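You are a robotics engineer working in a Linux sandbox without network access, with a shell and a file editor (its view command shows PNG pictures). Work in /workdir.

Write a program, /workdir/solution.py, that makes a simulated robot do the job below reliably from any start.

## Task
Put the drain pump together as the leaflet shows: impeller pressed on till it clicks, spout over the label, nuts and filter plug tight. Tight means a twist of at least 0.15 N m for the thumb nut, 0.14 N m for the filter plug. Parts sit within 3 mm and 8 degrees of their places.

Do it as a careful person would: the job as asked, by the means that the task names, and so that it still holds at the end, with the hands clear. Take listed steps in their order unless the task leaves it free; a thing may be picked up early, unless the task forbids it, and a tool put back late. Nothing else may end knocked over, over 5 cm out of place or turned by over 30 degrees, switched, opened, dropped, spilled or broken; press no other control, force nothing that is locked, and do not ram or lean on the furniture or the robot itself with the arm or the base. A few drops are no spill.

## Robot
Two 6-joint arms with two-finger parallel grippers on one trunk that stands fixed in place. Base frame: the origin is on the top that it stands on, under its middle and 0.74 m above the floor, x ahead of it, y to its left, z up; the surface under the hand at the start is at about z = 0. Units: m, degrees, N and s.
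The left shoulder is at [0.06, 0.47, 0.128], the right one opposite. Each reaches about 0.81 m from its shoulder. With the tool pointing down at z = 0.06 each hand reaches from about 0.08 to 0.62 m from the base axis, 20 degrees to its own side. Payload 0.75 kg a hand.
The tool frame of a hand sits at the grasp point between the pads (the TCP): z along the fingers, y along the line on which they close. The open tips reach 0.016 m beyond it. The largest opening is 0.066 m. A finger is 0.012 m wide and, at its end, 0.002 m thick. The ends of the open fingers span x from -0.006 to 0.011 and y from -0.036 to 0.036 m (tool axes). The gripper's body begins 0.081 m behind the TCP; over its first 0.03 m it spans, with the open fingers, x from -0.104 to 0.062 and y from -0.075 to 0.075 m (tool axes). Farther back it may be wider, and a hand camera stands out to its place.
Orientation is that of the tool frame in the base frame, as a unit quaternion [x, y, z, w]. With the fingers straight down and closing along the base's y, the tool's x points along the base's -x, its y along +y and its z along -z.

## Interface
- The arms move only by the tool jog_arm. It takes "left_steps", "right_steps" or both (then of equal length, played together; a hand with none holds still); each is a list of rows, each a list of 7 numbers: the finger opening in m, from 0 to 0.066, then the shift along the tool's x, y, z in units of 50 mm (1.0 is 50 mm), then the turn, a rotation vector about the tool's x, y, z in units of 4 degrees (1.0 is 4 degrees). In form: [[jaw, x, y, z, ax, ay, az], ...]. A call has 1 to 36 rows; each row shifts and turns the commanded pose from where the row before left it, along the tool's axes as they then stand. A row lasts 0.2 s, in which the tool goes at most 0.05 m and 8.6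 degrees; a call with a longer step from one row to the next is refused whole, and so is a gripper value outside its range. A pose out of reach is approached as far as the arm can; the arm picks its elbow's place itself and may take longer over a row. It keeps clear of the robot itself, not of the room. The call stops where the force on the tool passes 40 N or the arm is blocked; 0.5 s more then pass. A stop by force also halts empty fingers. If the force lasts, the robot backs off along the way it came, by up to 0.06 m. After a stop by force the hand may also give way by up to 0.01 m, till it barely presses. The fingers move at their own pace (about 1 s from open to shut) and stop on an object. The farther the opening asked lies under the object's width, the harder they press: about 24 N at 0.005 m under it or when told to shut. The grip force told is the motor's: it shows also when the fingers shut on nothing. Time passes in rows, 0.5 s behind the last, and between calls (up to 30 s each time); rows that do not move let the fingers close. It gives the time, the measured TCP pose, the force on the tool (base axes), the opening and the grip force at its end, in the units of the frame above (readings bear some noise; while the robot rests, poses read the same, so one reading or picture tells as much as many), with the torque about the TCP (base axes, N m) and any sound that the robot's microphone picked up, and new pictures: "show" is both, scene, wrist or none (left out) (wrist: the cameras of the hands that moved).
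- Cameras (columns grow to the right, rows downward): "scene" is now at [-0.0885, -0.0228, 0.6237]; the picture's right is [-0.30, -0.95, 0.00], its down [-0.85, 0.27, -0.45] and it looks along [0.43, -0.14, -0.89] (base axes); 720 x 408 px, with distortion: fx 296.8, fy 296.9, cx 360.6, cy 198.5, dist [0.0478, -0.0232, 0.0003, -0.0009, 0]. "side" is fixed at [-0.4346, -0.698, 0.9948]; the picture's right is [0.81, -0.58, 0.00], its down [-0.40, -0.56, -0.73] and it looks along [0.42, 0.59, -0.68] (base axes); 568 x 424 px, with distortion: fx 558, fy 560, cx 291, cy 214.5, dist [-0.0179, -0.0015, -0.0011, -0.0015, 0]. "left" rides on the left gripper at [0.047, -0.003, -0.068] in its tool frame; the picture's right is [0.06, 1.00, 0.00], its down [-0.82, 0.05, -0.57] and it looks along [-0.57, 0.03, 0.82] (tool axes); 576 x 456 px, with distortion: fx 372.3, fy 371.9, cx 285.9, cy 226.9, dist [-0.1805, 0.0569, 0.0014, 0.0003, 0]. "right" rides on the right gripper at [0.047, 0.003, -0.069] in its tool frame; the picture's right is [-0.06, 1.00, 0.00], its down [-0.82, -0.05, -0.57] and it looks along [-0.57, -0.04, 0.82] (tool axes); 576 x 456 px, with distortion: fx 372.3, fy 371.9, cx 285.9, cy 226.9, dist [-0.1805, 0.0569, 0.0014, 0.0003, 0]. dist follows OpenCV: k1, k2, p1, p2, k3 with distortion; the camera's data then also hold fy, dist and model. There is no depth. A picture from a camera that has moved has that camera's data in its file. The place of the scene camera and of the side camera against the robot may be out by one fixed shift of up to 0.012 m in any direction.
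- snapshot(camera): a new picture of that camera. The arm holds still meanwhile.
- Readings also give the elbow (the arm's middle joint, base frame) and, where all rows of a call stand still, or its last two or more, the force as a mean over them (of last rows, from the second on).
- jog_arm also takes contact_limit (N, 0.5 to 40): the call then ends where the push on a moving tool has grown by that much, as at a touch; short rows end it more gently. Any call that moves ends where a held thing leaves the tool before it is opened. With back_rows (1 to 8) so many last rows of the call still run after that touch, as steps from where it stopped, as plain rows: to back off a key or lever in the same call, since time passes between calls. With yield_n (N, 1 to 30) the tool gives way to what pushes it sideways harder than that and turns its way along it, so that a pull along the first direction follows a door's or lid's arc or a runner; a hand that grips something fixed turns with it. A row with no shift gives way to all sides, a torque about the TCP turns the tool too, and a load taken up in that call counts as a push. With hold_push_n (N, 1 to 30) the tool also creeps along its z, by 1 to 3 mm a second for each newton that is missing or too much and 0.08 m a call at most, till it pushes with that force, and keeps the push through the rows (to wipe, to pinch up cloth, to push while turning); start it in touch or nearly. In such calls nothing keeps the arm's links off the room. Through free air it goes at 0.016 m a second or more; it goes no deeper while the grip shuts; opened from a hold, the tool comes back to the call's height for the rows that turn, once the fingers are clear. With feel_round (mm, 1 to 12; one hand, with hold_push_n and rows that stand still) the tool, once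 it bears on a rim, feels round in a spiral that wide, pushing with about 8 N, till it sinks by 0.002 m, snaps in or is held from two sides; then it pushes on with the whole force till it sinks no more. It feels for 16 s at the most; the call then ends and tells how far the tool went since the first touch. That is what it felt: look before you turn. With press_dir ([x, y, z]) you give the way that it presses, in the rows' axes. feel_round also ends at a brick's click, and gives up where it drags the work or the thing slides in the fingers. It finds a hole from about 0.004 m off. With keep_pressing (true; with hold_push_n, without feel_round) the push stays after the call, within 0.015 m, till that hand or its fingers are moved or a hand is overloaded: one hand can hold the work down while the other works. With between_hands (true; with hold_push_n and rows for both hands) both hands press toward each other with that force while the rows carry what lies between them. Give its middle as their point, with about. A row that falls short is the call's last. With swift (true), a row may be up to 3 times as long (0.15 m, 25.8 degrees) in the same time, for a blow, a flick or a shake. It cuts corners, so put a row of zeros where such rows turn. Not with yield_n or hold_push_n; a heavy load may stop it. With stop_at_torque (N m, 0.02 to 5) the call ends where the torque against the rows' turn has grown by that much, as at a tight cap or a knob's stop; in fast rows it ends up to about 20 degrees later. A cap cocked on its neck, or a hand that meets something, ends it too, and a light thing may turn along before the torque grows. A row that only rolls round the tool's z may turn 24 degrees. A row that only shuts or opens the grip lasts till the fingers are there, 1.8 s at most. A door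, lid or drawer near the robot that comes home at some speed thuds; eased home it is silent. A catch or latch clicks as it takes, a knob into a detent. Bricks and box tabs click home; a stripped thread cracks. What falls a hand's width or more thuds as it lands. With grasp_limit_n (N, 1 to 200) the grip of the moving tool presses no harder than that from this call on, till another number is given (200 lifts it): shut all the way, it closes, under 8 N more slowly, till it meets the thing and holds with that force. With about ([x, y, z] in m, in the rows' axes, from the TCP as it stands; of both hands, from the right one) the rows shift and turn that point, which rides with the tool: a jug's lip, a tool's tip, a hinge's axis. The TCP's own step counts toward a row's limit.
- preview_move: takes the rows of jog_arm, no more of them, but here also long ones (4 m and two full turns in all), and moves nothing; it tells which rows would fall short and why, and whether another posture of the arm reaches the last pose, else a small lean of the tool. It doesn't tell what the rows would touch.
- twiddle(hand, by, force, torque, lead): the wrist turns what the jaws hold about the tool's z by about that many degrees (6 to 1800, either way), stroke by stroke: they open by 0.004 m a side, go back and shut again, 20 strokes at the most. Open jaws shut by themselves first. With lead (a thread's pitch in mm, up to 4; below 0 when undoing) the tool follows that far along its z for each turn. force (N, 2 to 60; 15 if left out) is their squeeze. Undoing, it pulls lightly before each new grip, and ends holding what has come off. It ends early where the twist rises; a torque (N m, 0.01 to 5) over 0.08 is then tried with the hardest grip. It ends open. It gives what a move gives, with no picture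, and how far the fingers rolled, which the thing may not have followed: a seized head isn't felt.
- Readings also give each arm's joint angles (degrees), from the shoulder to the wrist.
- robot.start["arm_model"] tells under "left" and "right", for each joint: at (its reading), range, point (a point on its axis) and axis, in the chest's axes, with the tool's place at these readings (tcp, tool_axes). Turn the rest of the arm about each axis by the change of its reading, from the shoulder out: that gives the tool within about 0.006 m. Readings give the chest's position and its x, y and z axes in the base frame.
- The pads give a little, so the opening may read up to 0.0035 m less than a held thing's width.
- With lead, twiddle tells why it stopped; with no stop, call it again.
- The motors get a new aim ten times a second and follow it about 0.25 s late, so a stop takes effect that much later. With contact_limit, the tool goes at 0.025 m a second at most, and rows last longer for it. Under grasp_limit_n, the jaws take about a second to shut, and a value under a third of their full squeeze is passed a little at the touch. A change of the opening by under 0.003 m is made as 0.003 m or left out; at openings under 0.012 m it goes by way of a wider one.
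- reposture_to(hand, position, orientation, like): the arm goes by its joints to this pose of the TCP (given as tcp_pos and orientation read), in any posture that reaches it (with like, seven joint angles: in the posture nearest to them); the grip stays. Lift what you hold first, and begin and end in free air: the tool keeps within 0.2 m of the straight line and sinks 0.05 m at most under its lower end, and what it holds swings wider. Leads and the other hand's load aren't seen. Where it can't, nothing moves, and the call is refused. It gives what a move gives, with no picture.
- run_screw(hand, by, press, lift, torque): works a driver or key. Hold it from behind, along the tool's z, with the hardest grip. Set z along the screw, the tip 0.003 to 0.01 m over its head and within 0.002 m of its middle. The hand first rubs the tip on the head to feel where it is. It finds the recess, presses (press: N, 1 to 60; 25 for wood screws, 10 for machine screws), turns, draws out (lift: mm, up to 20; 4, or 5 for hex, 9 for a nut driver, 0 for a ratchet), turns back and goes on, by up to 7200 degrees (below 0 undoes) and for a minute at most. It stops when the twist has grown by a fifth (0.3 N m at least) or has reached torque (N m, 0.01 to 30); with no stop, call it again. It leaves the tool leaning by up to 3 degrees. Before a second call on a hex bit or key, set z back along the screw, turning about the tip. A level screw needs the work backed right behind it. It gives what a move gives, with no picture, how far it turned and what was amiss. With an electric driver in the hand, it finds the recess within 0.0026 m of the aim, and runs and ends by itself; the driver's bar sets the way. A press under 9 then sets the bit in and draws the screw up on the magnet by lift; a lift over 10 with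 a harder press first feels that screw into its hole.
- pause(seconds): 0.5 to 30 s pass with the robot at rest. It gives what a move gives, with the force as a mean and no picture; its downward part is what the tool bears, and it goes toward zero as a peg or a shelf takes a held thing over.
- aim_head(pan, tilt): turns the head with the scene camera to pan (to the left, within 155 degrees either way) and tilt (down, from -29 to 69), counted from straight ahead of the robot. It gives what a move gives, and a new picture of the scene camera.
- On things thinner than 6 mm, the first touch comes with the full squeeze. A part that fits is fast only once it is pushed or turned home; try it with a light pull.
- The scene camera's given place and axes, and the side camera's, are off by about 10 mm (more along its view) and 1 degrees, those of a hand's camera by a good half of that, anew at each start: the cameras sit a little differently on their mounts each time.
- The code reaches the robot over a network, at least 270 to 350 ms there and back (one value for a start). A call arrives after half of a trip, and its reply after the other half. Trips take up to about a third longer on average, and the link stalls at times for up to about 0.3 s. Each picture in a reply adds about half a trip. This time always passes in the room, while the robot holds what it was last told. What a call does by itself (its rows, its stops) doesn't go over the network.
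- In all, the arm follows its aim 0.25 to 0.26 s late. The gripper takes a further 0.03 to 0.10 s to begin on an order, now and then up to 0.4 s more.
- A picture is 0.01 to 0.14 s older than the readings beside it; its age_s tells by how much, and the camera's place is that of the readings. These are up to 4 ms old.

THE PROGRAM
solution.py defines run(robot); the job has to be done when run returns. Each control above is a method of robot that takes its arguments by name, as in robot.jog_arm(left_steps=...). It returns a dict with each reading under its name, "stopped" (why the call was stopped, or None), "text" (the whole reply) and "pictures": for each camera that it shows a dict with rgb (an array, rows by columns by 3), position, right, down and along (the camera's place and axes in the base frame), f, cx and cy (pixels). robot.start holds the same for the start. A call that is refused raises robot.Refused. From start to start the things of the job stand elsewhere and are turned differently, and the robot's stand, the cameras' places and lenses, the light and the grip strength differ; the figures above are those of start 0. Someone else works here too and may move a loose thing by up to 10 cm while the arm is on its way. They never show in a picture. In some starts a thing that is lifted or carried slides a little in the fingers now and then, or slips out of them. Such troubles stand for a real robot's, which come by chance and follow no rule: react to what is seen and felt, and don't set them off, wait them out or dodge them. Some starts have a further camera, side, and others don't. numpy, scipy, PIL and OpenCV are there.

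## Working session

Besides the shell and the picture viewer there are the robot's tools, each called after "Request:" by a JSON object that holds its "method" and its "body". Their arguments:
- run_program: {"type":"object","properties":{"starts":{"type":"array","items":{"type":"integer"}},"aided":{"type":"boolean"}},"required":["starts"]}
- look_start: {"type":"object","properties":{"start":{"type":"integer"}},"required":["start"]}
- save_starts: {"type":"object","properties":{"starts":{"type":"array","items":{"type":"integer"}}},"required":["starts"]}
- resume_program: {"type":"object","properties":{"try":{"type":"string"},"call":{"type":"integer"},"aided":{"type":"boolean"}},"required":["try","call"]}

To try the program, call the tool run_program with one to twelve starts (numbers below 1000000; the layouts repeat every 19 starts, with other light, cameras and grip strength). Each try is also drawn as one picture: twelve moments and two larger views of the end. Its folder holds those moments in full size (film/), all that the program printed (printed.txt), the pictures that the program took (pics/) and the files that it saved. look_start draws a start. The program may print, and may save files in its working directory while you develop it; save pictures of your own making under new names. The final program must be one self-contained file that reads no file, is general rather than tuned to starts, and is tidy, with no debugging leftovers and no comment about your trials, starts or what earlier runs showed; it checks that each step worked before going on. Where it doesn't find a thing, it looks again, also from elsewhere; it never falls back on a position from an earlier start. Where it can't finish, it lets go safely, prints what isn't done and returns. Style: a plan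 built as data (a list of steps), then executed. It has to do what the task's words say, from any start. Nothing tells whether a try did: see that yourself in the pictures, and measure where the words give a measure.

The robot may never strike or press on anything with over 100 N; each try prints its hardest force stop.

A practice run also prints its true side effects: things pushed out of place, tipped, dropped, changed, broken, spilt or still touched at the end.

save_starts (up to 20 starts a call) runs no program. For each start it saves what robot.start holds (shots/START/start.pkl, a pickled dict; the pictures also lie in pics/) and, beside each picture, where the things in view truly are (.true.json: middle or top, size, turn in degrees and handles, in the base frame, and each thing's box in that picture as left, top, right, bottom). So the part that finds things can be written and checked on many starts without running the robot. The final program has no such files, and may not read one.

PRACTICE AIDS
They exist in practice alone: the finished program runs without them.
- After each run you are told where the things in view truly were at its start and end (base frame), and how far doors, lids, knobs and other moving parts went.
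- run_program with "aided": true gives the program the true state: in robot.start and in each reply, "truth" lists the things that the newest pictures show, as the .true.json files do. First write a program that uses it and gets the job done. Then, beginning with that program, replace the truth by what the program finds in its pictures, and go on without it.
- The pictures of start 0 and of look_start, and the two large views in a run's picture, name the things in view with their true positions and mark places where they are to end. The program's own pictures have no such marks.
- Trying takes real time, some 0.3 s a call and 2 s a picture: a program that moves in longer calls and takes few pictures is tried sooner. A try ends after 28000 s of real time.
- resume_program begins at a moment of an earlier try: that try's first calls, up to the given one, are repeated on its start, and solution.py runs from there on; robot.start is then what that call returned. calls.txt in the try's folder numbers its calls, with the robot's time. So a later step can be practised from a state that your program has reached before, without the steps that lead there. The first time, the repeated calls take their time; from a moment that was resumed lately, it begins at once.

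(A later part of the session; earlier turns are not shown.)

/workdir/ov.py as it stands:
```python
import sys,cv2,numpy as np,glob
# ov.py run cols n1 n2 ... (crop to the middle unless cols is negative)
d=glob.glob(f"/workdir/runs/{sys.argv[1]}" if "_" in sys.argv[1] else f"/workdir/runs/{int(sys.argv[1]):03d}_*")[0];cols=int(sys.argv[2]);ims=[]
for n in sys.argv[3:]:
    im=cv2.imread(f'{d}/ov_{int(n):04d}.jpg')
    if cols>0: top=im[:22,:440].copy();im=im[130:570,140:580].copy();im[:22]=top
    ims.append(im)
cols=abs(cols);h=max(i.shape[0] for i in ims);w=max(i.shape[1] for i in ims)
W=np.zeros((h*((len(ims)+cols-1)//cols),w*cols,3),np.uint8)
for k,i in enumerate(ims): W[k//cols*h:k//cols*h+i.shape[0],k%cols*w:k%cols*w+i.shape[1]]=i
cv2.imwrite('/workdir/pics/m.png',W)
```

Request:
{"method": "run_program", "body": {"starts": [20,21,22,23,25,27,28,30,34,35,37,38], "aided": true}}

```text
start 20: the program ran to its end; ended at 654 s after 389 calls; force stops 0; side effects: none; picture: runs/038_start20/film.png
truly, at the start (base frame, m): pump motor middle [0.127, 0.025, 0.044], turned -101.0 degrees; rotor middle [0.18, 0.2, 0.041], turned -90.0 degrees; bearing plate middle [0.08, 0.31, 0.018], turned -90.0 degrees; shaft seal middle [0.08, 0.25, 0.016], turned -90.0 degrees; gasket ring middle [0.18, 0.295, 0.022], turned -90.0 degrees; pump housing middle [0.188, -0.223, 0.044], turned -92.0 degrees; impeller middle [0.08, 0.19, 0.018], turned -90.0 degrees; thumb nut middle [0.087, -0.199, 0.019], turned -2.0 degrees; thumb nut middle [0.085, -0.254, 0.019], turned -2.0 degrees; filter plug middle [0.094, -0.134, 0.036], turned -2.0 degrees; pump leaflet middle [0.387, 0.336, 0.133], turned -93.0 degrees; rotor board middle [0.13, 0.25,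 0.012], turned -90.0 degrees; housing board middle [0.142, -0.191, 0.021], turned -92.0 degrees
truly, at the end (base frame, m): pump motor middle [0.127, 0.025, 0.044], turned -101.0 degrees; rotor middle [0.127, 0.024, 0.056], turned -100.0 degrees; bearing plate middle [0.127, 0.025, 0.063], turned -101.0 degrees; shaft seal middle [0.127, 0.025, 0.074], turned -100.0 degrees; gasket ring middle [0.127, 0.026, 0.059], turned 169.0 degrees; pump housing middle [0.116, 0.026, 0.095], turned -101.0 degrees; impeller middle [0.127, 0.024, 0.085], turned -145.0 degrees; thumb nut middle [0.087, -0.199, 0.019], turned -2.0 degrees; thumb nut middle [0.234, -0.002, 0.008], turned -1.0 degrees; filter plug middle [0.094, -0.134, 0.036], turned -2.0 degrees; pump leaflet middle [0.387, 0.336, 0.133], turned -93.0 degrees; rotor board middle [0.13, 0.25, 0.012], turned -90.0 degrees; housing board middle [0.142, -0.191, 0.021], turned -92.0 degrees
The pump is put together.

start 21: the program ran to its end; ended at 716 s after 449 calls; force stops 0; side effects: none; picture: runs/038_start21/film.png
truly, at the start (base frame, m): pump motor middle [0.13, 0.036, 0.044], turned -94.0 degrees; rotor middle [0.18, 0.2, 0.041], turned -90.0 degrees; bearing plate middle [0.08, 0.31, 0.018], turned -90.0 degrees; shaft seal middle [0.08, 0.25, 0.016], turned -90.0 degrees; gasket ring middle [0.18, 0.295, 0.022], turned -90.0 degrees; pump housing middle [0.186, -0.224, 0.044], turned -97.0 degrees; impeller middle [0.08, 0.19, 0.018], turned -90.0 degrees; thumb nut middle [0.087, -0.192, 0.019], turned -7.0 degrees; thumb nut middle [0.08, -0.246, 0.019], turned -7.0 degrees; filter plug middle [0.1, -0.128, 0.036], turned -7.0 degrees; pump leaflet middle [0.367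, 0.316, 0.133], turned -96.0 degrees; rotor board middle [0.13, 0.25, 0.012], turned -90.0 degrees; housing board middle [0.143, -0.189, 0.021], turned -97.0 degrees
truly, at the end (base frame, m): pump motor middle [0.13, 0.036, 0.044], turned -94.0 degrees; rotor middle [0.13, 0.037, 0.056], turned -92.0 degrees; bearing plate middle [0.13, 0.037, 0.063], turned -94.0 degrees; shaft seal middle [0.13, 0.037, 0.074], turned -92.0 degrees; gasket ring middle [0.13, 0.037, 0.059], turned 177.0 degrees; pump housing middle [0.12, 0.037, 0.095], turned -94.0 degrees; impeller middle [0.13, 0.037, 0.085], turned -137.0 degrees; thumb nut middle [0.087, -0.192, 0.019], turned -7.0 degrees; thumb nut middle [0.241, -0.001, 0.008], turned 0.0 degrees; filter plug middle [0.1, -0.128, 0.036], turned -7.0 degrees; pump leaflet middle [0.367, 0.316, 0.133], turned -96.0 degrees; rotor board middle [0.13, 0.25, 0.012], turned -90.0 degrees; housing board middle [0.143, -0.189, 0.021], turned -97.0 degrees; scrap tray middle [0.01, -0.38, -0.16], turned -90.0 degrees
The pump is put together.

start 22: the program ran to its end; ended at 915 s after 524 calls; force stops 0; side effects: none; picture: runs/038_start22/film.png
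truly, at the start (base frame, m): pump motor middle [0.241, 0.032, 0.044], turned -70.0 degrees; rotor middle [0.33, 0.2, 0.041], turned -90.0 degrees; bearing plate middle [0.23, 0.31, 0.018], turned -90.0 degrees; shaft seal middle [0.23, 0.25, 0.016], turned -90.0 degrees; gasket ring middle [0.33, 0.295, 0.022], turned -90.0 degrees; pump housing middle [0.339, -0.22, 0.044], turned -90.0 degrees; impeller middle [0.23, 0.19, 0.018], turned -90.0 degrees; thumb nut middle [0.237, -0.2, 0.019], turned 0.0 degrees; thumb nut middle [0.237, -0.255, 0.019], turned 0.0 degrees; filter plug middle [0.242, -0.135, 0.036], turned 0.0 degrees; pump leaflet middle [0.496, 0.403, 0.133], turned -90.0 degrees; housing board middle [0.292, -0.19, 0.021], turned -90.0 degrees; rotor board middle [0.28, 0.25, 0.012], turned -90.0 degrees
truly, at the end (base frame, m): pump motor middle [0.241, 0.032, 0.044], turned -70.0 degrees; rotor middle [0.242, 0.031, 0.056], turned -78.0 degrees; bearing plate middle [0.241, 0.032, 0.063], turned -69.0 degrees; shaft seal middle [0.241, 0.032, 0.074], turned -69.0 degrees; gasket ring middle [0.242, 0.033, 0.059], turned -161.0 degrees; pump housing middle [0.232, 0.027, 0.095], turned -70.0 degrees; impeller middle [0.242, 0.031, 0.085], turned -24.0 degrees; thumb nut middle [0.237, -0.2, 0.019], turned 0.0 degrees; thumb nut middle [0.242, -0.271, 0.023], turned 21.0 degrees; filter plug middle [0.242, -0.135, 0.036], turned 0.0 degrees; rotor board middle [0.28, 0.25, 0.012], turned -90.0 degrees; housing board middle [0.292, -0.19, 0.021], turned -90.0 degrees; pump leaflet middle [0.496, 0.403, 0.133], turned -90.0 degrees
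press the impeller on till it clicks: the impeller is not where it was
pass the left nut to the left hand: the left nut has slipped out of the fingers
pass the left nut to the left hand: the left nut is not where it was
pass the left nut to the left hand: the left nut is not where it was
pass the left nut to the left hand: the left nut is not in sight
pass the left nut to the left hand: the left nut is not where it was
pass the left nut to the left hand: the left nut is not where it was
Not done: pass the left nut to the left hand

start 23: the program ran to its end; ended at 708 s after 414 calls; force stops 0; side effects: none; picture: runs/038_start23/film.png
truly, at the start (base frame, m): pump motor middle [0.194, 0.039, 0.044], turned -72.0 degrees; rotor middle [0.28, 0.2, 0.041], turned -90.0 degrees; bearing plate middle [0.18, 0.31, 0.018], turned -90.0 degrees; shaft seal middle [0.18, 0.25, 0.016], turned -90.0 degrees; gasket ring middle [0.28, 0.295, 0.022], turned -90.0 degrees; pump housing middle [0.281, -0.215, 0.044], turned -91.0 degrees; impeller middle [0.18, 0.19, 0.018], turned -90.0 degrees; thumb nut middle [0.18, -0.193, 0.019], turned -1.0 degrees; thumb nut middle [0.179, -0.248, 0.019], turned -1.0 degrees; filter plug middle [0.186, -0.128, 0.036], turned -1.0 degrees; pump leaflet middle [0.464, 0.383, 0.133], turned -91.0 degrees; rotor board middle [0.23, 0.25, 0.012], turned -90.0 degrees; housing board middle [0.235, -0.184, 0.021], turned -91.0 degrees
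truly, at the end (base frame, m): pump motor middle [0.194, 0.039, 0.044], turned -72.0 degrees; rotor middle [0.193, 0.038, 0.056], turned -73.0 degrees; bearing plate middle [0.193, 0.039, 0.063], turned -73.0 degrees; shaft seal middle [0.193, 0.039, 0.074], turned -73.0 degrees; gasket ring middle [0.194, 0.04, 0.059], turned -159.0 degrees; pump housing middle [0.184, 0.036, 0.095], turned -72.0 degrees; impeller middle [0.193, 0.038, 0.085], turned -27.0 degrees; thumb nut middle [0.18, -0.193, 0.019], turned -1.0 degrees; thumb nut middle [0.302, -0.001, 0.008], turned 0.0 degrees; filter plug middle [0.186, -0.128, 0.036], turned -1.0 degrees; rotor board middle [0.23, 0.25, 0.012], turned -90.0 degrees; housing board middle [0.235, -0.184, 0.021], turned -91.0 degrees; pump leaflet middle [0.464, 0.383, 0.133], turned -91.0 degrees
The pump is put together.

start 25: the program ran to its end; ended at 959 s after 564 calls; force stops 0; side effects: none; picture: runs/038_start25/film.png
truly, at the start (base frame, m): pump motor middle [0.138, 0.023, 0.044], turned -83.0 degrees; rotor middle [0.18, 0.2, 0.041], turned -90.0 degrees; bearing plate middle [0.08, 0.31, 0.018], turned -90.0 degrees; shaft seal middle [0.08, 0.25, 0.016], turned -90.0 degrees; gasket ring middle [0.18, 0.295, 0.022], turned -90.0 degrees; pump housing middle [0.194, -0.213, 0.044], turned -93.0 degrees; impeller middle [0.08, 0.19, 0.018], turned -90.0 degrees; thumb nut middle [0.093, -0.187, 0.019], turned -3.0 degrees; thumb nut middle [0.09, -0.242, 0.019], turned -3.0 degrees; filter plug middle [0.101, -0.123, 0.036], turned -3.0 degrees; pump leaflet middle [0.364, 0.336, 0.133], turned -93.0 degrees; rotor board middle [0.13, 0.25, 0.012], turned -90.0 degrees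; housing board middle [0.148, -0.18, 0.021], turned -93.0 degrees
truly, at the end (base frame, m): pump motor middle [0.138, 0.023, 0.044], turned -83.0 degrees; rotor middle [0.138, 0.024, 0.056], turned -83.0 degrees; bearing plate middle [0.138, 0.024, 0.063], turned -74.0 degrees; shaft seal middle [0.138, 0.024, 0.074], turned -83.0 degrees; gasket ring middle [0.139, 0.024, 0.059], turned -172.0 degrees; pump housing middle [0.128, 0.022, 0.095], turned -83.0 degrees; impeller middle [0.138, 0.024, 0.085], turned -128.0 degrees; thumb nut middle [0.248, 0.001, 0.008], turned 5.0 degrees; thumb nut middle [0.09, -0.242, 0.019], turned -3.0 degrees; filter plug middle [0.101, -0.123, 0.036], turned -3.0 degrees; pump leaflet middle [0.364, 0.336, 0.133], turned -93.0 degrees; rotor board middle [0.13, 0.25, 0.012], turned -90.0 degrees; housing board middle [0.148, -0.18, 0.021], turned -93.0 degrees
put the bearing plate on: the bearing plate is not at its place
pass the left nut to the left hand: the left nut has slipped out of the fingers
pass the left nut to the left hand: the fingers have not closed on the left nut
The pump is put together.

start 27: the program ran to its end; ended at 902 s after 554 calls; force stops 4, the hardest at 43 N; side effects: none; picture: runs/038_start27/film.png
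truly, at the start (base frame, m): pump motor middle [0.258, 0.023, 0.044], turned -80.0 degrees; rotor middle [0.328, 0.197, 0.041], turned -87.0 degrees; bearing plate middle [0.222, 0.301, 0.018], turned -87.0 degrees; shaft seal middle [0.225, 0.241, 0.016], turned -87.0 degrees; gasket ring middle [0.322, 0.292, 0.022], turned -87.0 degrees; pump housing middle [0.341, -0.217, 0.044], turned -86.0 degrees; impeller middle [0.228, 0.181, 0.018], turned -87.0 degrees; thumb nut middle [0.238, -0.204, 0.019], turned 4.0 degrees; thumb nut middle [0.241, -0.259, 0.019], turned 4.0 degrees; filter plug middle [0.238, -0.139, 0.036], turned 4.0 degrees; pump leaflet middle [0.5, 0.397, 0.133], turned -89.0 degrees; rotor board middle [0.275, 0.244, 0.012], turned -87.0 degrees; housing board middle [0.292, -0.19, 0.021], turned -86.0 degrees
truly, at the end (base frame, m): pump motor middle [0.257, 0.022, 0.044], turned -80.0 degrees; rotor middle [0.257, 0.022, 0.056], turned -103.0 degrees; bearing plate middle [0.257, 0.021, 0.063], turned -81.0 degrees; shaft seal middle [0.256, 0.022, 0.074], turned -114.0 degrees; gasket ring middle [0.258, 0.022, 0.059], turned -168.0 degrees; pump housing middle [0.247, 0.02, 0.095], turned -80.0 degrees; impeller middle [0.257, 0.022, 0.085], turned -163.0 degrees; thumb nut middle [0.238, -0.204, 0.019], turned 4.0 degrees; thumb nut middle [0.146, 0.002, 0.008], turned -91.0 degrees; filter plug middle [0.238, -0.139, 0.036], turned 4.0 degrees; rotor board middle [0.275, 0.244, 0.012], turned -87.0 degrees; housing board middle [0.292, -0.19, 0.021], turned -86.0 degrees; pump leaflet middle [0.5, 0.397, 0.133], turned -89.0 degrees
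lay the gasket on: the gasket is not at its place
lay the gasket on: stopped in row 6 (left hand): the force on the tool passed its limit at 40 N (the readings are from after the stop); the commanded pose is now the measured one
lay the gasket on: stopped in row 4 (left hand): the force on the tool passed its limit at 42 N (the readings are from after the stop); the commanded pose is now the measured one
lay the gasket on: stopped in row 5 (left hand): the force on the tool passed its limit at 43 N (the readings are from after the stop); the commanded pose is now the measured one
lay the gasket on: stopped in row 4 (left hand): the force on the tool passed its limit at 42 N (the readings are from after the stop); the commanded pose is now the measured one
The pump is put together.

start 28: the program ran to its end; ended at 664 s after 418 calls; force stops 0; side effects: none; picture: runs/038_start28/film.png
truly, at the start (base frame, m): pump motor middle [0.134, 0.025, 0.044], turned -106.0 degrees; rotor middle [0.18, 0.2, 0.041], turned -90.0 degrees; bearing plate middle [0.08, 0.31, 0.018], turned -90.0 degrees; shaft seal middle [0.08, 0.25, 0.016], turned -90.0 degrees; gasket ring middle [0.18, 0.295, 0.022], turned -90.0 degrees; pump housing middle [0.177, -0.22, 0.044], turned -90.0 degrees; impeller middle [0.08, 0.19, 0.018], turned -90.0 degrees; thumb nut middle [0.075, -0.2, 0.019], turned 0.0 degrees; thumb nut middle [0.075, -0.255, 0.019], turned 0.0 degrees; filter plug middle [0.08, -0.135, 0.036], turned 0.0 degrees; pump leaflet middle [0.365, 0.345, 0.133], turned -86.0 degrees; rotor board middle [0.13, 0.25, 0.012], turned -90.0 degrees; housing board middle [0.13, -0.19, 0.021], turned -90.0 degrees
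truly, at the end (base frame, m): pump motor middle [0.134, 0.025, 0.044], turned -106.0 degrees; rotor middle [0.134, 0.025, 0.056], turned -104.0 degrees; bearing plate middle [0.134, 0.025, 0.063], turned -105.0 degrees; shaft seal middle [0.134, 0.025, 0.074], turned -104.0 degrees; gasket ring middle [0.134, 0.026, 0.059], turned 165.0 degrees; pump housing middle [0.124, 0.027, 0.095], turned -106.0 degrees; impeller middle [0.134, 0.025, 0.085], turned -150.0 degrees; thumb nut middle [0.245, -0.004, 0.008], turned 45.0 degrees; thumb nut middle [0.075, -0.255, 0.019], turned 0.0 degrees; filter plug middle [0.08, -0.135, 0.036], turned 0.0 degrees; pump leaflet middle [0.365, 0.345, 0.133], turned -86.0 degrees; rotor board middle [0.13, 0.25, 0.012], turned -90.0 degrees; housing board middle [0.13, -0.19, 0.021], turned -90.0 degrees
The pump is put together.

start 30: the program ran to its end; ended at 682 s after 414 calls; force stops 0; side effects: none; picture: runs/038_start30/film.png
truly, at the start (base frame, m): pump motor middle [0.14, 0.019, 0.044], turned -100.0 degrees; rotor middle [0.18, 0.2, 0.041], turned -90.0 degrees; bearing plate middle [0.08, 0.31, 0.018], turned -90.0 degrees; shaft seal middle [0.08, 0.25, 0.016], turned -90.0 degrees; gasket ring middle [0.18, 0.295, 0.022], turned -90.0 degrees; pump housing middle [0.177, -0.22, 0.044], turned -90.0 degrees; impeller middle [0.08, 0.19, 0.018], turned -90.0 degrees; thumb nut middle [0.075, -0.2, 0.019], turned 0.0 degrees; thumb nut middle [0.075, -0.255, 0.019], turned 0.0 degrees; filter plug middle [0.08, -0.135, 0.036], turned 0.0 degrees; pump leaflet middle [0.395, 0.349, 0.133], turned -90.0 degrees; rotor board middle [0.13, 0.25, 0.012], turned -90.0 degrees; housing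 board middle [0.13, -0.19, 0.021], turned -90.0 degrees
truly, at the end (base frame, m): pump motor middle [0.14, 0.019, 0.044], turned -100.0 degrees; rotor middle [0.14, 0.019, 0.056], turned -95.0 degrees; bearing plate middle [0.139, 0.019, 0.063], turned -94.0 degrees; shaft seal middle [0.14, 0.019, 0.074], turned -107.0 degrees; gasket ring middle [0.141, 0.019, 0.059], turned 176.0 degrees; pump housing middle [0.13, 0.02, 0.095], turned -100.0 degrees; impeller middle [0.14, 0.019, 0.085], turned -146.0 degrees; thumb nut middle [0.075, -0.2, 0.019], turned 0.0 degrees; thumb nut middle [0.248, -0.002, 0.008], turned 0.0 degrees; filter plug middle [0.08, -0.135, 0.036], turned 0.0 degrees; pump leaflet middle [0.395, 0.349, 0.133], turned -90.0 degrees; rotor board middle [0.13, 0.25, 0.012], turned -90.0 degrees; housing board middle [0.13, -0.19, 0.021], turned -90.0 degrees
The pump is put together.

start 34: the program ran to its end; ended at 969 s after 564 calls; force stops 0; side effects: none; picture: runs/038_start34/film.png
truly, at the start (base frame, m): pump motor middle [0.14, 0.045, 0.044], turned -79.0 degrees; rotor middle [0.18, 0.2, 0.041], turned -90.0 degrees; bearing plate middle [0.08, 0.31, 0.018], turned -90.0 degrees; shaft seal middle [0.08, 0.25, 0.016], turned -90.0 degrees; gasket ring middle [0.18, 0.295, 0.022], turned -90.0 degrees; pump housing middle [0.18, -0.215, 0.044], turned -93.0 degrees; impeller middle [0.08, 0.19, 0.018], turned -90.0 degrees; thumb nut middle [0.079, -0.19, 0.019], turned -3.0 degrees; thumb nut middle [0.077, -0.245, 0.019], turned -3.0 degrees; filter plug middle [0.088, -0.126, 0.036], turned -3.0 degrees; pump leaflet middle [0.357, 0.338, 0.133], turned -86.0 degrees; rotor board middle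 [0.13, 0.25, 0.012], turned -90.0 degrees; housing board middle [0.135, -0.183, 0.021], turned -93.0 degrees
truly, at the end (base frame, m): pump motor middle [0.14, 0.045, 0.044], turned -79.0 degrees; rotor middle [0.14, 0.044, 0.056], turned -88.0 degrees; bearing plate middle [0.139, 0.044, 0.063], turned -75.0 degrees; shaft seal middle [0.14, 0.045, 0.074], turned -87.0 degrees; gasket ring middle [0.139, 0.046, 0.059], turned -171.0 degrees; pump housing middle [0.129, 0.043, 0.095], turned -79.0 degrees; impeller middle [0.14, 0.044, 0.085], turned -42.0 degrees; thumb nut middle [0.248, -0.003, 0.008], turned 45.0 degrees; thumb nut middle [0.077, -0.245, 0.019], turned -3.0 degrees; filter plug middle [0.088, -0.126, 0.036], turned -3.0 degrees; pump leaflet middle [0.357, 0.338, 0.133], turned -86.0 degrees; rotor board middle [0.13, 0.25, 0.012], turned -90.0 degrees; housing board middle [0.135, -0.183, 0.021], turned -93.0 degrees
put the rotor in: the rotor is not at its place
put the rotor in: the rotor is not in sight
The pump is put together.

start 35: the program ran to its end; ended at 674 s after 422 calls; force stops 0; side effects: none; picture: runs/038_start35/film.png
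truly, at the start (base frame, m): pump motor middle [0.195, -0.018, 0.044], turned -83.0 degrees; rotor middle [0.218, 0.139, 0.041], turned -92.0 degrees; bearing plate middle [0.122, 0.253, 0.018], turned -92.0 degrees; shaft seal middle [0.12, 0.193, 0.016], turned -92.0 degrees; gasket ring middle [0.222, 0.234, 0.022], turned -92.0 degrees; pump housing middle [0.227, -0.27, 0.044], turned -90.0 degrees; impeller middle [0.118, 0.133, 0.018], turned -92.0 degrees; thumb nut middle [0.125, -0.25, 0.019], turned 0.0 degrees; thumb nut middle [0.125, -0.305, 0.019], turned 0.0 degrees; filter plug middle [0.13, -0.185, 0.036], turned 0.0 degrees; pump leaflet middle [0.391, 0.33, 0.133], turned -88.0 degrees; rotor board middle [0.17, 0.191, 0.012], turned -92.0 degrees; housing board middle [0.18, -0.24, 0.021], turned -90.0 degrees
truly, at the end (base frame, m): pump motor middle [0.195, -0.018, 0.044], turned -83.0 degrees; rotor middle [0.194, -0.019, 0.056], turned -82.0 degrees; bearing plate middle [0.194, -0.018, 0.063], turned -77.0 degrees; shaft seal middle [0.193, -0.019, 0.074], turned -83.0 degrees; gasket ring middle [0.195, -0.018, 0.059], turned -179.0 degrees; pump housing middle [0.184, -0.019, 0.095], turned -83.0 degrees; impeller middle [0.194, -0.019, 0.085], turned -128.0 degrees; thumb nut middle [0.305, -0.001, 0.008], turned 45.0 degrees; thumb nut middle [0.125, -0.305, 0.019], turned 0.0 degrees; filter plug middle [0.13, -0.185, 0.036], turned 0.0 degrees; pump leaflet middle [0.391, 0.33, 0.133], turned -88.0 degrees; housing board middle [0.18, -0.24, 0.021], turned -90.0 degrees; rotor board middle [0.17, 0.191, 0.012], turned -92.0 degrees
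The pump is put together.

start 37: the program ran to its end; ended at 647 s after 410 calls; force stops 0; side effects: none; picture: runs/038_start37/film.png
truly, at the start (base frame, m): pump motor middle [0.142, 0.051, 0.044], turned -89.0 degrees; rotor middle [0.174, 0.198, 0.041], turned -93.0 degrees; bearing plate middle [0.079, 0.312, 0.018], turned -93.0 degrees; shaft seal middle [0.076, 0.252, 0.016], turned -93.0 degrees; gasket ring middle [0.178, 0.293, 0.022], turned -93.0 degrees; pump housing middle [0.187, -0.223, 0.044], turned -100.0 degrees; impeller middle [0.073, 0.192, 0.018], turned -93.0 degrees; thumb nut middle [0.09, -0.185, 0.019], turned -10.0 degrees; thumb nut middle [0.08, -0.239, 0.019], turned -10.0 degrees; filter plug middle [0.107, -0.122, 0.036], turned -10.0 degrees; pump leaflet middle [0.348, 0.345, 0.133], turned -89.0 degrees; housing board middle [0.146, -0.185, 0.021], turned -100.0 degrees; rotor board middle [0.126, 0.25, 0.012], turned -93.0 degrees
truly, at the end (base frame, m): pump motor middle [0.142, 0.051, 0.044], turned -89.0 degrees; rotor middle [0.142, 0.051, 0.056], turned -87.0 degrees; bearing plate middle [0.142, 0.051, 0.063], turned -88.0 degrees; shaft seal middle [0.141, 0.051, 0.074], turned -88.0 degrees; gasket ring middle [0.143, 0.052, 0.059], turned -179.0 degrees; pump housing middle [0.131, 0.051, 0.095], turned -88.0 degrees; impeller middle [0.142, 0.051, 0.085], turned -133.0 degrees; thumb nut middle [0.09, -0.185, 0.019], turned -10.0 degrees; thumb nut middle [0.252, -0.001, 0.008], turned 0.0 degrees; filter plug middle [0.107, -0.122, 0.036], turned -10.0 degrees; pump leaflet middle [0.348, 0.345, 0.133], turned -89.0 degrees; rotor board middle [0.126, 0.25, 0.012],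 turned -93.0 degrees; housing board middle [0.146, -0.185, 0.021], turned -100.0 degrees
The pump is put together.

start 38: the program ran to its end; ended at 753 s after 460 calls; force stops 0; side effects: none; picture: runs/038_start38/film.png
truly, at the start (base frame, m): pump motor middle [0.19, -0.032, 0.044], turned -101.0 degrees; rotor middle [0.23, 0.15, 0.041], turned -90.0 degrees; bearing plate middle [0.13, 0.26, 0.018], turned -90.0 degrees; shaft seal middle [0.13, 0.2, 0.016], turned -90.0 degrees; gasket ring middle [0.23, 0.245, 0.022], turned -90.0 degrees; pump housing middle [0.227, -0.27, 0.044], turned -90.0 degrees; impeller middle [0.13, 0.14, 0.018], turned -90.0 degrees; thumb nut middle [0.125, -0.25, 0.019], turned 0.0 degrees; thumb nut middle [0.125, -0.305, 0.019], turned 0.0 degrees; filter plug middle [0.13, -0.185, 0.036], turned 0.0 degrees; pump leaflet middle [0.403, 0.309, 0.133], turned -89.0 degrees; housing board middle [0.18, -0.24, 0.021], turned -90.0 degrees; rotor board middle [0.18, 0.2, 0.012], turned -90.0 degrees
truly, at the end (base frame, m): pump motor middle [0.19, -0.032, 0.044], turned -101.0 degrees; rotor middle [0.19, -0.032, 0.056], turned -113.0 degrees; bearing plate middle [0.19, -0.031, 0.063], turned -101.0 degrees; shaft seal middle [0.19, -0.031, 0.074], turned -101.0 degrees; gasket ring middle [0.189, -0.03, 0.059], turned 168.0 degrees; pump housing middle [0.18, -0.029, 0.095], turned -100.0 degrees; impeller middle [0.19, -0.032, 0.085], turned -147.0 degrees; thumb nut middle [0.125, -0.25, 0.019], turned 0.0 degrees; thumb nut middle [0.301, -0.001, 0.008], turned 10.0 degrees; filter plug middle [0.13, -0.185, 0.036], turned 0.0 degrees; pump leaflet middle [0.403, 0.309, 0.133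], turned -89.0 degrees; housing board middle [0.18, -0.24, 0.021], turned -90.0 degrees; rotor board middle [0.18, 0.2, 0.012], turned -90.0 degrees
The pump is put together.
```

```bash
cd /workdir; for r in runs/038_*; do echo $r $(stat -c %y $r/state_0.pkl | cut -c12-19) $(stat -c %y $r/rec.pkl | cut -c12-19) slid=$(grep -c SLID $r/log.txt) missed=$(grep -c MISSED $r/log.txt) $(grep heard $r/log.txt | grep -v snap | tr '\n' ' '); done; awk '/=== step 7/,0' runs/038_start22/log.txt | cut -c1-220 | head -50
```

```text
runs/038_start20 11:42:06 11:54:42 slid=1 missed=3
runs/038_start21 11:41:15 11:54:46 slid=0 missed=2
runs/038_start22 11:42:04 11:58:01 slid=1 missed=32
runs/038_start23 11:41:38 11:54:52 slid=0 missed=2
runs/038_start25 11:42:06 11:59:03 slid=1 missed=37
runs/038_start27 11:41:38 11:58:35 slid=0 missed=3
runs/038_start28 11:41:14 11:53:55 slid=0 missed=2
runs/038_start30 11:41:15 11:53:59 slid=0 missed=2
runs/038_start34 11:41:14 11:59:13 slid=1 missed=40
runs/038_start35 11:41:38 11:54:14 slid=0 missed=3
runs/038_start37 11:42:06 11:54:28 slid=0 missed=1
runs/038_start38 11:41:37 11:55:34 slid=0 missed=0
[409] === step 7 call 409 t 689.50
[412] see right board q 0.94 seen 0.88 d [ 0.52 -0.18  0.67  0.   -0.07 -0.01] 
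[412] see right nut q 0.74 seen 1.00 d [ 0.56 -0.55 -3.97  0.01 -0.24  0.01] 
[412] see left nut q 0.71 seen 1.00 d [ 0.31 -1.03 -3.84 -0.06 -0.19 -0.02] 
[412] see filter plug q 0.72 seen 0.96 d [ 0.16 -0.09  0.21  0.01  0.14 -0.01] 
[412] pick left nut [ 236.51 -258.47   10.91] yaw -0.11 
[415] see right board q 0.71 seen 0.40 d [-0.12 -1.   -0.25 -0.09  0.02 -0.29] 
[415] see left nut q 0.62 seen 1.00 d [ 0.2  -0.01 -0.49 -0.27  0.05  0.  ] 
[418] see right board q 0.69 seen 0.37 d [-0.1  -0.41 -0.12 -0.02  0.02 -0.05] 
[418] see left nut q 0.65 seen 1.00 d [ 0.19 -0.01 -0.33 -0.11  0.15 -0.01] 
[422] approach 2 [ 0.63 -0.68 -0.19]
[424] see right board q 0.62 seen 0.36 d [ 0.11 -0.05  0.15  0.02 -0.02  0.06] 
[424] see left nut q 0.66 seen 1.00 d [ 0.16 -0.08 -0.2  -0.15  0.19 -0.01] 
[428] approach 2 [-0.61  0.33  0.72]
[430] grip 23.80 32.90 [ 3.51  0.   22.69]
[432] held left nut q 0.63 0.65 score 0.63 0.64
[432]    slip [ 0.15  0.01 -0.03  0.    0.03  0.01] guise [-0.02  0.    0.01 -0.24  0.74 -0.  ]  
[435] held left nut q 0.65 0.67 score 0.65 0.66
[435]    slip [ 0.11  0.01  0.02  0.    0.02 -0.02] guise [-0.01  0.01 -0.01 -0.32  0.54  0.  ]  
[436] stopped in row 5 (right hand): the held thing left the tool; the commanded pose is now the measured one
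[437] TROUBLE pass the left nut to the left hand the left nut has slipped out of the fingers
[443] see right board q 0.86 seen 0.96 d [ 0.32  0.44  0.77  0.19 -0.1   0.1 ] 
[443] see right nut q 0.69 seen 1.00 d [ 0.04  0.32 -0.19 -0.64  0.23  0.01] 
[443] see filter plug q 0.65 seen 1.00 d [ 0.18 -0.03  0.79 -0.09  0.14 -0.04] 
[443] search left nut ['0.37@[ 242. -279.]', '0.16@[ 181. -115.]', '0.13@[ 181. -161.]']
[446] see right board q 0.95 seen 0.87 d [-0.16  0.31  0.4   0.03  0.01  0.07] 
[446] see right nut q 0.78 seen 1.00 d [ 0.54 -0.72 -3.99 -0.05 -0.28  0.02] 
[446] see filter plug q 0.73 seen 0.89 d [ 0.02 -0.09 -0.57  0.04  0.03  0.01] 
[446] search left nut ['0.50@[ 244. -278.]', '0.41@[ 246. -282.]', '0.16@[ 181. -272.]']
[446] see left nut q 0.64 seen 0.70 d [-0.11  0.19  0.68  0.04  0.27 -0.03] 
[446] pick left nut [ 243.91 -278.23   11.01] yaw -0.10 
[449] see right board q 0.84 seen 0.35 d [-0.29 -0.35 -0.16 -0.02  0.04  0.16] 
[449] see left nut q 0.29 seen 1.00 d [-0.52 -0.8  -0.99  0.05 -0.22  0.06] MISSED
[449] see left nut q 0.31 seen 1.00 d [-0.65 -0.89 -0.39 -0.09 -0.06  0.  ] MISSED
[449] see left nut q 0.31 seen 1.00 d [-0.71 -0.91 -0.27 -0.1  -0.09 -0.  ] MISSED
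[449] TROUBLE pass the left nut to the left hand the left nut is not where it was
[455] see right board q 0.92 seen 1.00 d [ 0.1  -0.66  1.35  0.33  0.09 -0.03] 
[455] see right nut q 0.64 seen 1.00 d [ 1.04  3.5  -5.92 -0.88  0.62  0.02] 
[455] see filter plug q 0.64 seen 1.00 d [-0.23 -0.69  1.28 -0.09  0.14  0.  ] 
[455] search left nut ['0.41@[ 244. -277.]', '0.13@[ 181. -141.]', '0.15@[ 181. -175.]']
[458] see right board q 0.95 seen 0.87 d [ 0.26  0.6   0.32  0.03 -0.02 -0.03] 
[458] see right nut q 0.74 seen 1.00 d [ 0.74 -0.69 -4.18 -0.03 -0.17  0.02] 
[458] see filter plug q 0.73 seen 0.87 d [ 0.07 -0.05 -0.98  0.05  0.03  0.01] 
[458] search left nut ['0.53@[ 244. -279.]', '0.46@[ 247. -283.]', '0.17@[ 181. -273.]']
[458] see left nut q 0.65 seen 0.71 d [-0.05  0.04  0.11  0.07  0.21 -0.03] 
[458] pick left nut [ 243.98 -278.64   11.  ] yaw 0.01 
[461] see right board q 0.73 seen 0.35 d [-0.15 -0.58 -0.37 -0.07  0.04 -0.43] 
[461] see left nut q 0.33 seen 1.00 d [-0.7  -0.52 -1.05  0.01 -0.25  0.04] MISSED
[461] see left nut q 0.33 seen 1.00 d [-0.78 -0.57 -1.09 -0.06 -0.07 -0.01] MISSED
[461] see left nut q 0.32 seen 1.00 d [-0.82 -0.59 -0.94 -0.07 -0.01 -0.02] MISSED
```

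```bash
cd /workdir; for s in 20 22 25 34; do echo == $s; grep -B4 -A2 SLID runs/038_start$s/log.txt | cut -c1-190; done; cat > dev/q6.py <<'E'
import pickle,sys
s,c=pickle.load(open(f'/workdir/runs/{sys.argv[1]}/rec.pkl','rb'));side=sys.argv[4];nm=sys.argv[5]
for i in range(int(sys.argv[2]),int(sys.argv[3])):
    n,k,r=c[i]
    if isinstance(r,str): print(i,n,r[:100]);continue
    T=[(t['centre'],t['yaw'],t['tilt'],t['foot_top_z']) for t in r.get('truth',[]) if nm in t['name'] and 'board' not in t['name']]
    if n=='snapshot':
        print(i,'snap',T);continue
    print(i,n[:3],len(k.get(side+'_steps',[])),'t',r['t'],r[side+'_tcp_pos'],'w',r[side+'_grip_width'],r[side+'_gripper_force'],(r['stopped'] or '')[:45],[l for l in r['text'].splitlines() if l.startswith('heard')],T if r['stopped'] else '')
E
python3 dev/q6.py 038_start22 429 440 right nut; grep -n "left the tool" runs/038_start25/log.txt
```

```text
== 20
[322] grip 40.00 33.70 [ 3.22  0.5  62.95]
[324] held housing q 0.65 0.64 score 0.61 0.61
[324]    slip [-0.06  0.05 -0.   -0.06 -0.08  0.05] guise [ 0.01  0.04  0.   -0.05 -0.13 -0.  ]  
[327] held housing q 0.37 0.57 score 0.20 0.53
[327]    slip [ 0.14  0.01  2.39 -0.02 -2.53  3.44] guise [ 0.01  0.03 -0.01 -0.05 -0.13 -0.  ] SLID 
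[330] see motor q 0.86 seen 0.78 d [-0.29 -1.14 -0.35  0.   -0.01  0.04] 
[330] held housing q 0.61 0.61 score 0.58 0.58
== 22
[249] held impeller q 0.62 0.69 score 0.61 0.68
[249]    slip [ 0.03  0.2   0.35 -0.22  0.03  0.08] guise [ 0.09  0.1  -0.16  3.82 -2.58 -0.  ]  
[252] see motor q 0.72 seen 0.74 d [-0.02  0.03  0.03  0.01 -0.13 -0.05] 
[252] held impeller q 0.30 0.59 score 0.29 0.58
[252]    slip [-0.07  0.12  7.51  0.39  1.15  0.79] guise [ 0.08  0.08 -0.2   3.71 -2.39 -0.  ] SLID 
[254] approach 1 [ 0.73  0.33 -0.51]
[256] see motor q 0.70 seen 0.65 d [-0.   -0.3   0.03 -0.07 -0.08 -0.01] 
== 25
[284]    slip [-0.02  0.04  0.33 -0.03  0.   -0.21] guise [-0.02  0.02 -0.15  0.24  0.33  0.  ]  
[286] approach 1 [-1.58 -0.58 -0.3 ]
[288] see motor q 0.63 seen 0.76 d [-0.03  0.06  0.23  0.04 -0.11 -0.01] 
[288] held impeller q 0.29 0.64 score 0.28 0.63
[288]    slip [-0.12 -0.01  6.14  0.31  2.   -0.11] guise [-0.01  0.02 -0.17  0.15  0.29  0.  ] SLID 
[288] hover load [-2.1  -0.56 92.18] tilt [1.82 0.66] F [0.4, -0.8, 1.3] w 15.30 TRUE rel [-1.  0.] z [ 93. 107.] yaw -128.0 tilt 0
[290] approach 1 [-0.84 -0.14 -0.22]
== 34
[505] held housing q 0.55 0.55 score 0.52 0.53
[505]    slip [ 0.04 -0.02 -0.17  0.03 -0.07 -0.  ] guise [-0.   -0.01  0.07  0.01 -0.19 -0.  ]  
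[508] see motor q 0.79 seen 0.79 d [-0.57 -0.24 -0.18  0.02 -0.04  0.19] 
[508] held housing q 0.32 0.56 score 0.28 0.53
[508]    slip [ 0.34  0.06  0.49  0.03 -1.38 -4.24] guise [-0.   -0.01  0.07  0.   -0.19 -0.  ] SLID 
[510] approach 1 [ 1.11 -0.37 -1.44]
[512] see motor q 0.86 seen 0.76 d [-0.14 -0.12 -0.03  0.05 -0.01  0.05] 
429 jog 1 t 723.8 [0.2369, -0.2572, 0.0344] w 0.0238 32.9  [] 
430 pau 0 t 725.3 [0.2369, -0.2573, 0.0344] w 0.0238 33.2  [] 
431 snap [([0.237, -0.2, 0.019], 0.0, 0, [0.011, 0.026]), ([0.237, -0.255, 0.019], 0.0, 0, [0.011, 0.026])]
432 jog 8 t 728.6 [0.2353, -0.2575, 0.0662] w 0.0238 32.9  [] 
433 pau 0 t 730.1 [0.2353, -0.2575, 0.0662] w 0.0238 33.5  [] 
434 snap [([0.237, -0.2, 0.019], 0.0, 0, [0.011, 0.026]), ([0.236, -0.256, 0.05], 0.0, 0, [0.043, 0.058])]
435 jog 24 t 732.9 [0.2333, -0.2553, 0.1618] w 0.0 26.3 stopped in row 5 (right hand): the held thing [] [([0.237, -0.2, 0.019], 0.0, 0, [0.011, 0.026]), ([0.242, -0.271, 0.023], 21.0, 90, [0.006, 0.039])]
436 rep 0 t 734.0 [0.2338, -0.2548, 0.162] w 0.0 25.9  [] 
437 jog 2 t 735.3 [0.2341, -0.2549, 0.162] w 0.0 25.6  [] 
438 jog 1 t 736.6 [0.2345, -0.2553, 0.162] w 0.008 0.2  [] 
439 jog 2 t 737.9 [0.2345, -0.2546, 0.1661] w 0.008 0.1  [] 
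406:[457] stopped in row 21 (right hand): the held thing left the tool; the commanded pose is now the measured one
```

```bash
cd /workdir && python3 dev/q6.py 038_start25 449 460 right nut; sed -n 400,440p runs/038_start25/log.txt | cut -c1-170; python3 ov.py 038_start22 2 446 449 >/dev/null
```

```text
449 jog 1 t 716.8 [0.1008, -0.183, 0.0305] w 0.0238 32.4  [] 
450 jog 1 t 717.8 [0.1008, -0.183, 0.0305] w 0.0238 31.9  [] 
451 pau 0 t 719.1 [0.1008, -0.1829, 0.0305] w 0.0238 31.7  [] 
452 snap [([0.093, -0.187, 0.019], -3.0, 0, [0.011, 0.026]), ([0.09, -0.242, 0.019], -3.0, 0, [0.011, 0.026])]
453 jog 8 t 722.3 [0.1021, -0.1825, 0.063] w 0.0238 32.1  [] 
454 pau 0 t 723.6 [0.1021, -0.1825, 0.063] w 0.0238 31.9  [] 
455 snap [([0.093, -0.187, 0.051], -3.0, 0, [0.043, 0.058]), ([0.09, -0.242, 0.019], -3.0, 0, [0.011, 0.026])]
456 jog 22 t 729.4 [0.2524, 0.0008, 0.0367] w 0.0 24.8 stopped in row 21 (right hand): the held thin [] [([0.247, -0.001, 0.008], 0.0, 0, [0.0, 0.015]), ([0.09, -0.242, 0.019], -3.0, 0, [0.011, 0.026])]
457 rep 0 t 730.4 [0.2524, 0.0004, 0.0365] w 0.0 25.3  [] 
458 jog 2 t 731.7 [0.2528, 0.0003, 0.0365] w 0.0 25.3  [] 
459 jog 1 t 733.0 [0.2526, -0.0001, 0.0366] w 0.0079 0.1  [] 
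[449] approach 1 [-0.49  0.05 -0.94]
[451] grip 23.80 31.90 [ 3.7  -0.87 20.84]
[453] held left nut q 0.56 0.63 score 0.56 0.63
[453]    slip [-0.02 -0.06 -0.05  0.03 -0.   -0.  ] guise [ 0.   -0.04  0.02 -0.49 -0.01  0.  ]  
[456] held left nut q 0.54 0.62 score 0.54 0.61
[456]    slip [-0.02 -0.07 -0.04  0.03 -0.   -0.  ] guise [ 0.   -0.05  0.02 -0.6  -0.04  0.  ]  
[457] stopped in row 21 (right hand): the held thing left the tool; the commanded pose is now the measured one
[458] TROUBLE pass the left nut to the left hand the left nut has slipped out of the fingers
[464] see motor q 0.50 seen 0.77 d [-0.96  0.42  0.99  0.08  0.07 -0.07] 
[464] see right nut q 0.00 seen 0.00 d [0. 0. 0. 0. 0. 0.] MISSED
[464] see right nut q 0.00 seen 0.00 d [0. 0. 0. 0. 0. 0.] MISSED
[464] see right nut q 0.00 seen 0.00 d [0. 0. 0. 0. 0. 0.] MISSED
[464] see filter plug q 0.00 seen 0.00 d [0. 0. 0. 0. 0. 0.] MISSED
[464] see filter plug q 0.00 seen 0.00 d [0. 0. 0. 0. 0. 0.] MISSED
[464] see filter plug q 0.00 seen 0.00 d [0. 0. 0. 0. 0. 0.] MISSED
[464] search right nut ['0.72@[248.   1.]', '0.21@[111. -65.]', '0.30@[181.  12.]', '0.19@[227. -80.]']
[464] see right nut q 0.70 seen 1.00 d [-0.01 -0.02 -0.03 -0.18  0.24 -0.  ] 
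[464] search left nut ['0.22@[116. -65.]', '0.26@[181.  17.]', '0.16@[226. -80.]']
[464] search filter plug ['0.12@[221. -98.]', '0.30@[205. 141.]', '0.16@[122. -96.]', '0.12@[150. -98.]']
[467] see right board q 0.93 seen 0.83 d [-0.15  0.53 -0.12  0.07  0.09 -0.11] 
[467] see right nut q 0.00 seen 0.00 d [0. 0. 0. 0. 0. 0.] MISSED
[467] see right nut q 0.00 seen 0.00 d [0. 0. 0. 0. 0. 0.] MISSED
[467] see right nut q 0.00 seen 0.00 d [0. 0. 0. 0. 0. 0.] MISSED
[467] search right nut ['0.76@[  88. -240.]', '0.22@[ 161. -292.]', '0.16@[  31. -245.]', '0.20@[204. -72.]']
[467] see right nut q 0.77 seen 1.00 d [ 0.17 -0.4  -1.22 -0.33 -0.09  0.01] 
[467] search left nut ['0.23@[ 164. -292.]', '0.15@[  31. -245.]', '0.20@[204. -72.]']
[467] search filter plug ['0.69@[ 100. -120.]', '0.16@[  65. -234.]', '0.16@[  72. -110.]', '0.15@[ 190. -242.]']
[467] see filter plug q 0.82 seen 0.79 d [ 0.04  0.01 -0.41 -0.05  0.13  0.  ] 
[470] see right board q 0.93 seen 0.72 d [-0.13 -0.51  0.15 -0.04  0.05  0.05] 
[470] see right nut q 0.78 seen 1.00 d [ 0.05  0.31 -0.19 -0.11 -0.08  0.01] 
[470] see filter plug q 0.79 seen 0.62 d [-0.11  0.45 -0.03 -0.25  0.    0.  ] 
[470] search left nut ['0.18@[166. -56.]', '0.16@[145. -57.]', '0.27@[129. -63.]']
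[473] see motor q 0.80 seen 1.00 d [ 0.17  0.43 -0.15  0.14 -0.12  0.19] 
[473] see right nut q 0.00 seen 0.00 d [0. 0. 0. 0. 0. 0.] MISSED
[473] see right nut q 0.00 seen 0.00 d [0. 0. 0. 0. 0. 0.] MISSED
[473] see right nut q 0.00 seen 0.00 d [0. 0. 0. 0. 0. 0.] MISSED
[473] see filter plug q 0.78 seen 0.76 d [ 0.8  -0.5  -0.27  0.16  0.26  0.11] 
[473] search right nut ['0.84@[247.   1.]', '0.28@[116. -64.]', '0.26@[101. -65.]', '0.27@[234. -71.]']
[473] see right nut q 0.86 seen 1.00 d [ 0.28  0.08 -0.74 -0.19  0.64 -0.04] 
[473] search left nut ['0.27@[116. -63.]', '0.25@[101. -65.]', '0.27@[234. -71.]']
[476] see motor q 0.74 seen 0.75 d [-0.5   0.08  1.07  0.11  0.12  0.05] 
```

View /workdir/pics/m.png

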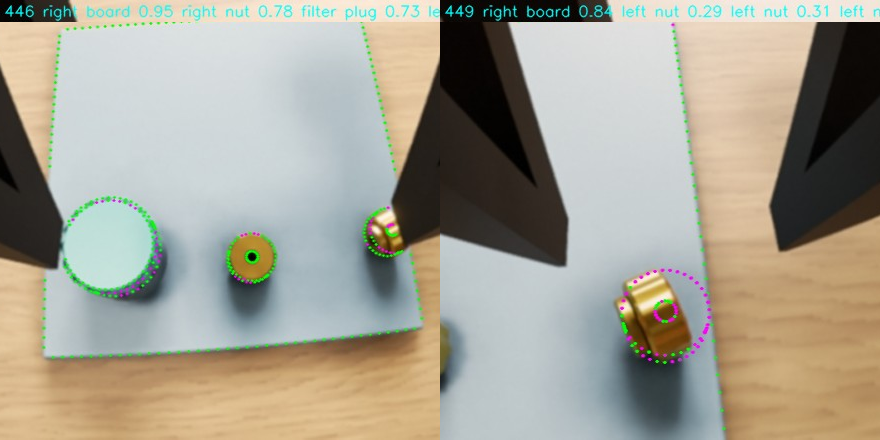

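```bash
cd /workdir && echo "--34"; grep -n -B12 -m1 "TROUBLE" runs/038_start34/log.txt | cut -c1-190; echo "--25"; grep -n -B13 -m1 "TROUBLE" runs/038_start25/log.txt | cut -c1-190;  grep -n -B4 "TROUBLE.*not closed" runs/038_start25/log.txt | cut -c1-190; echo "--27"; grep -n -B19 -m1 "TROUBLE" runs/038_start27/log.txt | grep -v -E "held|slip" | cut -c1-190
```

```text
--34
53-[55] see motor q 0.63 seen 0.38 d [-0.08  0.17  0.1   0.05 -0.1   0.02] 
54-[55] held rotor q 0.57 0.59 score 0.57 0.58
55-[55]    slip [-0.14  0.11  0.27 -0.18 -0.38  0.02] guise [ 0.02  0.07 -0.12  0.15 -0.96  0.  ]  
56-[55] enter load [ 0.89 -0.09 49.32] tilt [ 0.03 -0.02] F [-0.7, -0.1, 1.7] w 6.50 TRUE rel [0. 0.] z [ 50. 109.] yaw -79.0 tilt 0
57-[56] lower 0 load [ 1.18 -0.45 32.99] tilt [-0.07 -0.03] F [1.9, -0.4, 1.5] w 6.50 TRUE rel [-1. -1.] z [33. 93.] yaw -79.0 tilt 0
58-[57] lower 0 load [ 0.62 -0.37 25.46] tilt [-0.04 -0.03] F [1.0, -0.5, 3.8] w 6.80 TRUE rel [-1. -1.] z [26. 86.] yaw -79.0 tilt 0
59-[63] see motor q 0.62 seen 0.88 d [ 0.28  0.79 -0.43  0.26  0.31  0.2 ] 
60-[63] askew rotor q 0.76 seen 1.00
61-[63] placed rotor [ 3.64  0.51  3.19  1.43 -6.51  0.  ] TRUE rel [-1. -1.] z [26. 86.] yaw -79.0 tilt 0
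62-[66] see motor q 0.59 seen 0.83 d [-0.26  0.14  0.07 -0.05 -0.04 -0.1 ] 
63-[66] askew rotor q 0.78 seen 1.00
64-[66] placed rotor [ 3.03 -1.69  3.21 -2.   -5.54  0.01] TRUE rel [-1. -1.] z [26. 86.] yaw -79.0 tilt 0
65:[66] TROUBLE put the rotor in the rotor is not at its place
--25
101-[110] lower 0 load [-0.49 -0.12 64.68] tilt [-0.02  0.07] F [-0.7, -0.4, 1.5] w 20.80 TRUE rel [0. 0.] z [65. 78.] yaw -83.0 tilt 0
102-[111] hook load [-1.   -0.33 62.1 ] tilt [4.89 0.68] F [-1.4, 5.1, -0.3] w 20.80 TRUE rel [0. 0.] z [60. 77.] yaw -83.0 tilt 5
103-[113] see motor q 0.64 seen 0.70 d [ 0.15  0.14  0.2  -0.03  0.01  0.08] 
104-[113] held bearing plate q 0.90 0.91 score 0.90 0.91
105-[113]    slip [ 0.12 -0.01 -0.12  0.01  0.01  0.13] guise [-0.02 -0.01  0.06 -0.12  0.02 -0.  ]  
106-[114] hook load [-0.52 -0.48 59.22] tilt [4.83 0.87] F [0.8, -0.3, 12.8] w 20.80 TRUE rel [0. 0.] z [56. 75.] yaw -83.0 tilt 8
107-[115] hook load [-0.29 -0.36 58.85] tilt [4.93 0.85] F [-0.9, 0.2, 4.6] w 20.80 TRUE rel [1. 0.] z [56. 75.] yaw -83.0 tilt 8
108-[120] see motor q 0.67 seen 0.91 d [-0.31  0.1  -0.69  0.04  0.22 -0.14] 
109-[120] askew bearing plate q 0.87 seen 1.00
110-[120] placed bearing plate [-0.86 -0.41  2.34 -3.46  4.74 -0.  ] TRUE rel [0. 0.] z [55. 75.] yaw -83.0 tilt 7
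111-[123] see motor q 0.71 seen 0.87 d [-0.07  0.01 -0.3  -0.02  0.13 -0.1 ] 
112-[123] askew bearing plate q 0.82 seen 1.00
113-[123] placed bearing plate [-1.26 -0.2   3.11 -3.88  4.74  0.  ] TRUE rel [0. 0.] z [55. 75.] yaw -83.0 tilt 7
114:[123] TROUBLE put the bearing plate on the bearing plate is not at its place
468-[500] see motor q 0.00 seen 0.00 d [0. 0. 0. 0. 0. 0.] MISSED
469-[500] see left nut q 0.62 seen 1.00 d [ 0.09  0.01  0.68  0.05 -0.01  0.  ] 
470-[510] approach 5 [20.95 -9.83 -2.62]
471-[512] grip 0.00 25.30 [26.04  9.1  17.87]
472:[512] TROUBLE pass the left nut to the left hand the fingers have not closed on the left nut
--27
243-[316] hover load [-0.14  0.57 74.11] tilt [2.81 0.27] F [1.7, -0.6, 2.3] w 6.80 TRUE rel [0. 0.] z [71. 83.] yaw -170.0 tilt 4
244-[318] approach 1 [ 0.47  0.42 -0.48]
245-[320] see motor q 0.71 seen 0.36 d [ 0.22  0.16  0.34 -0.01  0.   -0.01] 
248-[320] hover load [-0.71 -0.24 65.5 ] tilt [3.13 0.45] F [-0.6, -0.4, 1.2] w 6.80 TRUE rel [-1. -1.] z [62. 74.] yaw -170.0 tilt 5
249-[321] hook load [ 1.36 -2.11 65.2 ] tilt [ 4.43 -7.28] F [-4.4, 7.4, -0.9] w 6.80 TRUE rel [ 1. -3.] z [58. 78.] yaw -169.0 tilt 9
250-[323] see motor q 0.68 seen 0.38 d [-0.17 -0.4   0.14 -0.07 -0.01 -0.06] 
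253-[324] hook load [ 2.49 -1.63 61.05] tilt [ 4.   -7.24] F [2.7, -1.7, 6.4] w 6.80 TRUE rel [ 2. -3.] z [54. 74.] yaw -170.0 tilt 9
254-[325] hook load [ 2.07  1.04 60.95] tilt [ 3.88 -6.55] F [8.5, -11.5, -1.0] w 6.80 TRUE rel [2. 0.] z [54. 74.] yaw -169.0 tilt 8
255-[330] see motor q 0.69 seen 0.90 d [-0.35  0.9   0.1   0.05  0.37  0.28] 
256-[330] askew gasket q 0.79 seen 1.00
257-[330] placed gasket [-0.83  1.35  2.56 -3.57 -3.02  0.  ] TRUE rel [2. 2.] z [55. 69.] yaw -167.0 tilt 5
258-[333] see motor q 0.71 seen 0.86 d [-0.65  0.28 -0.09  0.03  0.38  0.04] 
259-[333] askew gasket q 0.77 seen 1.00
260-[333] placed gasket [-0.94  1.42  2.34 -3.36 -3.21  0.  ] TRUE rel [2. 2.] z [55. 69.] yaw -167.0 tilt 5
261:[333] TROUBLE lay the gasket on the gasket is not at its place
```

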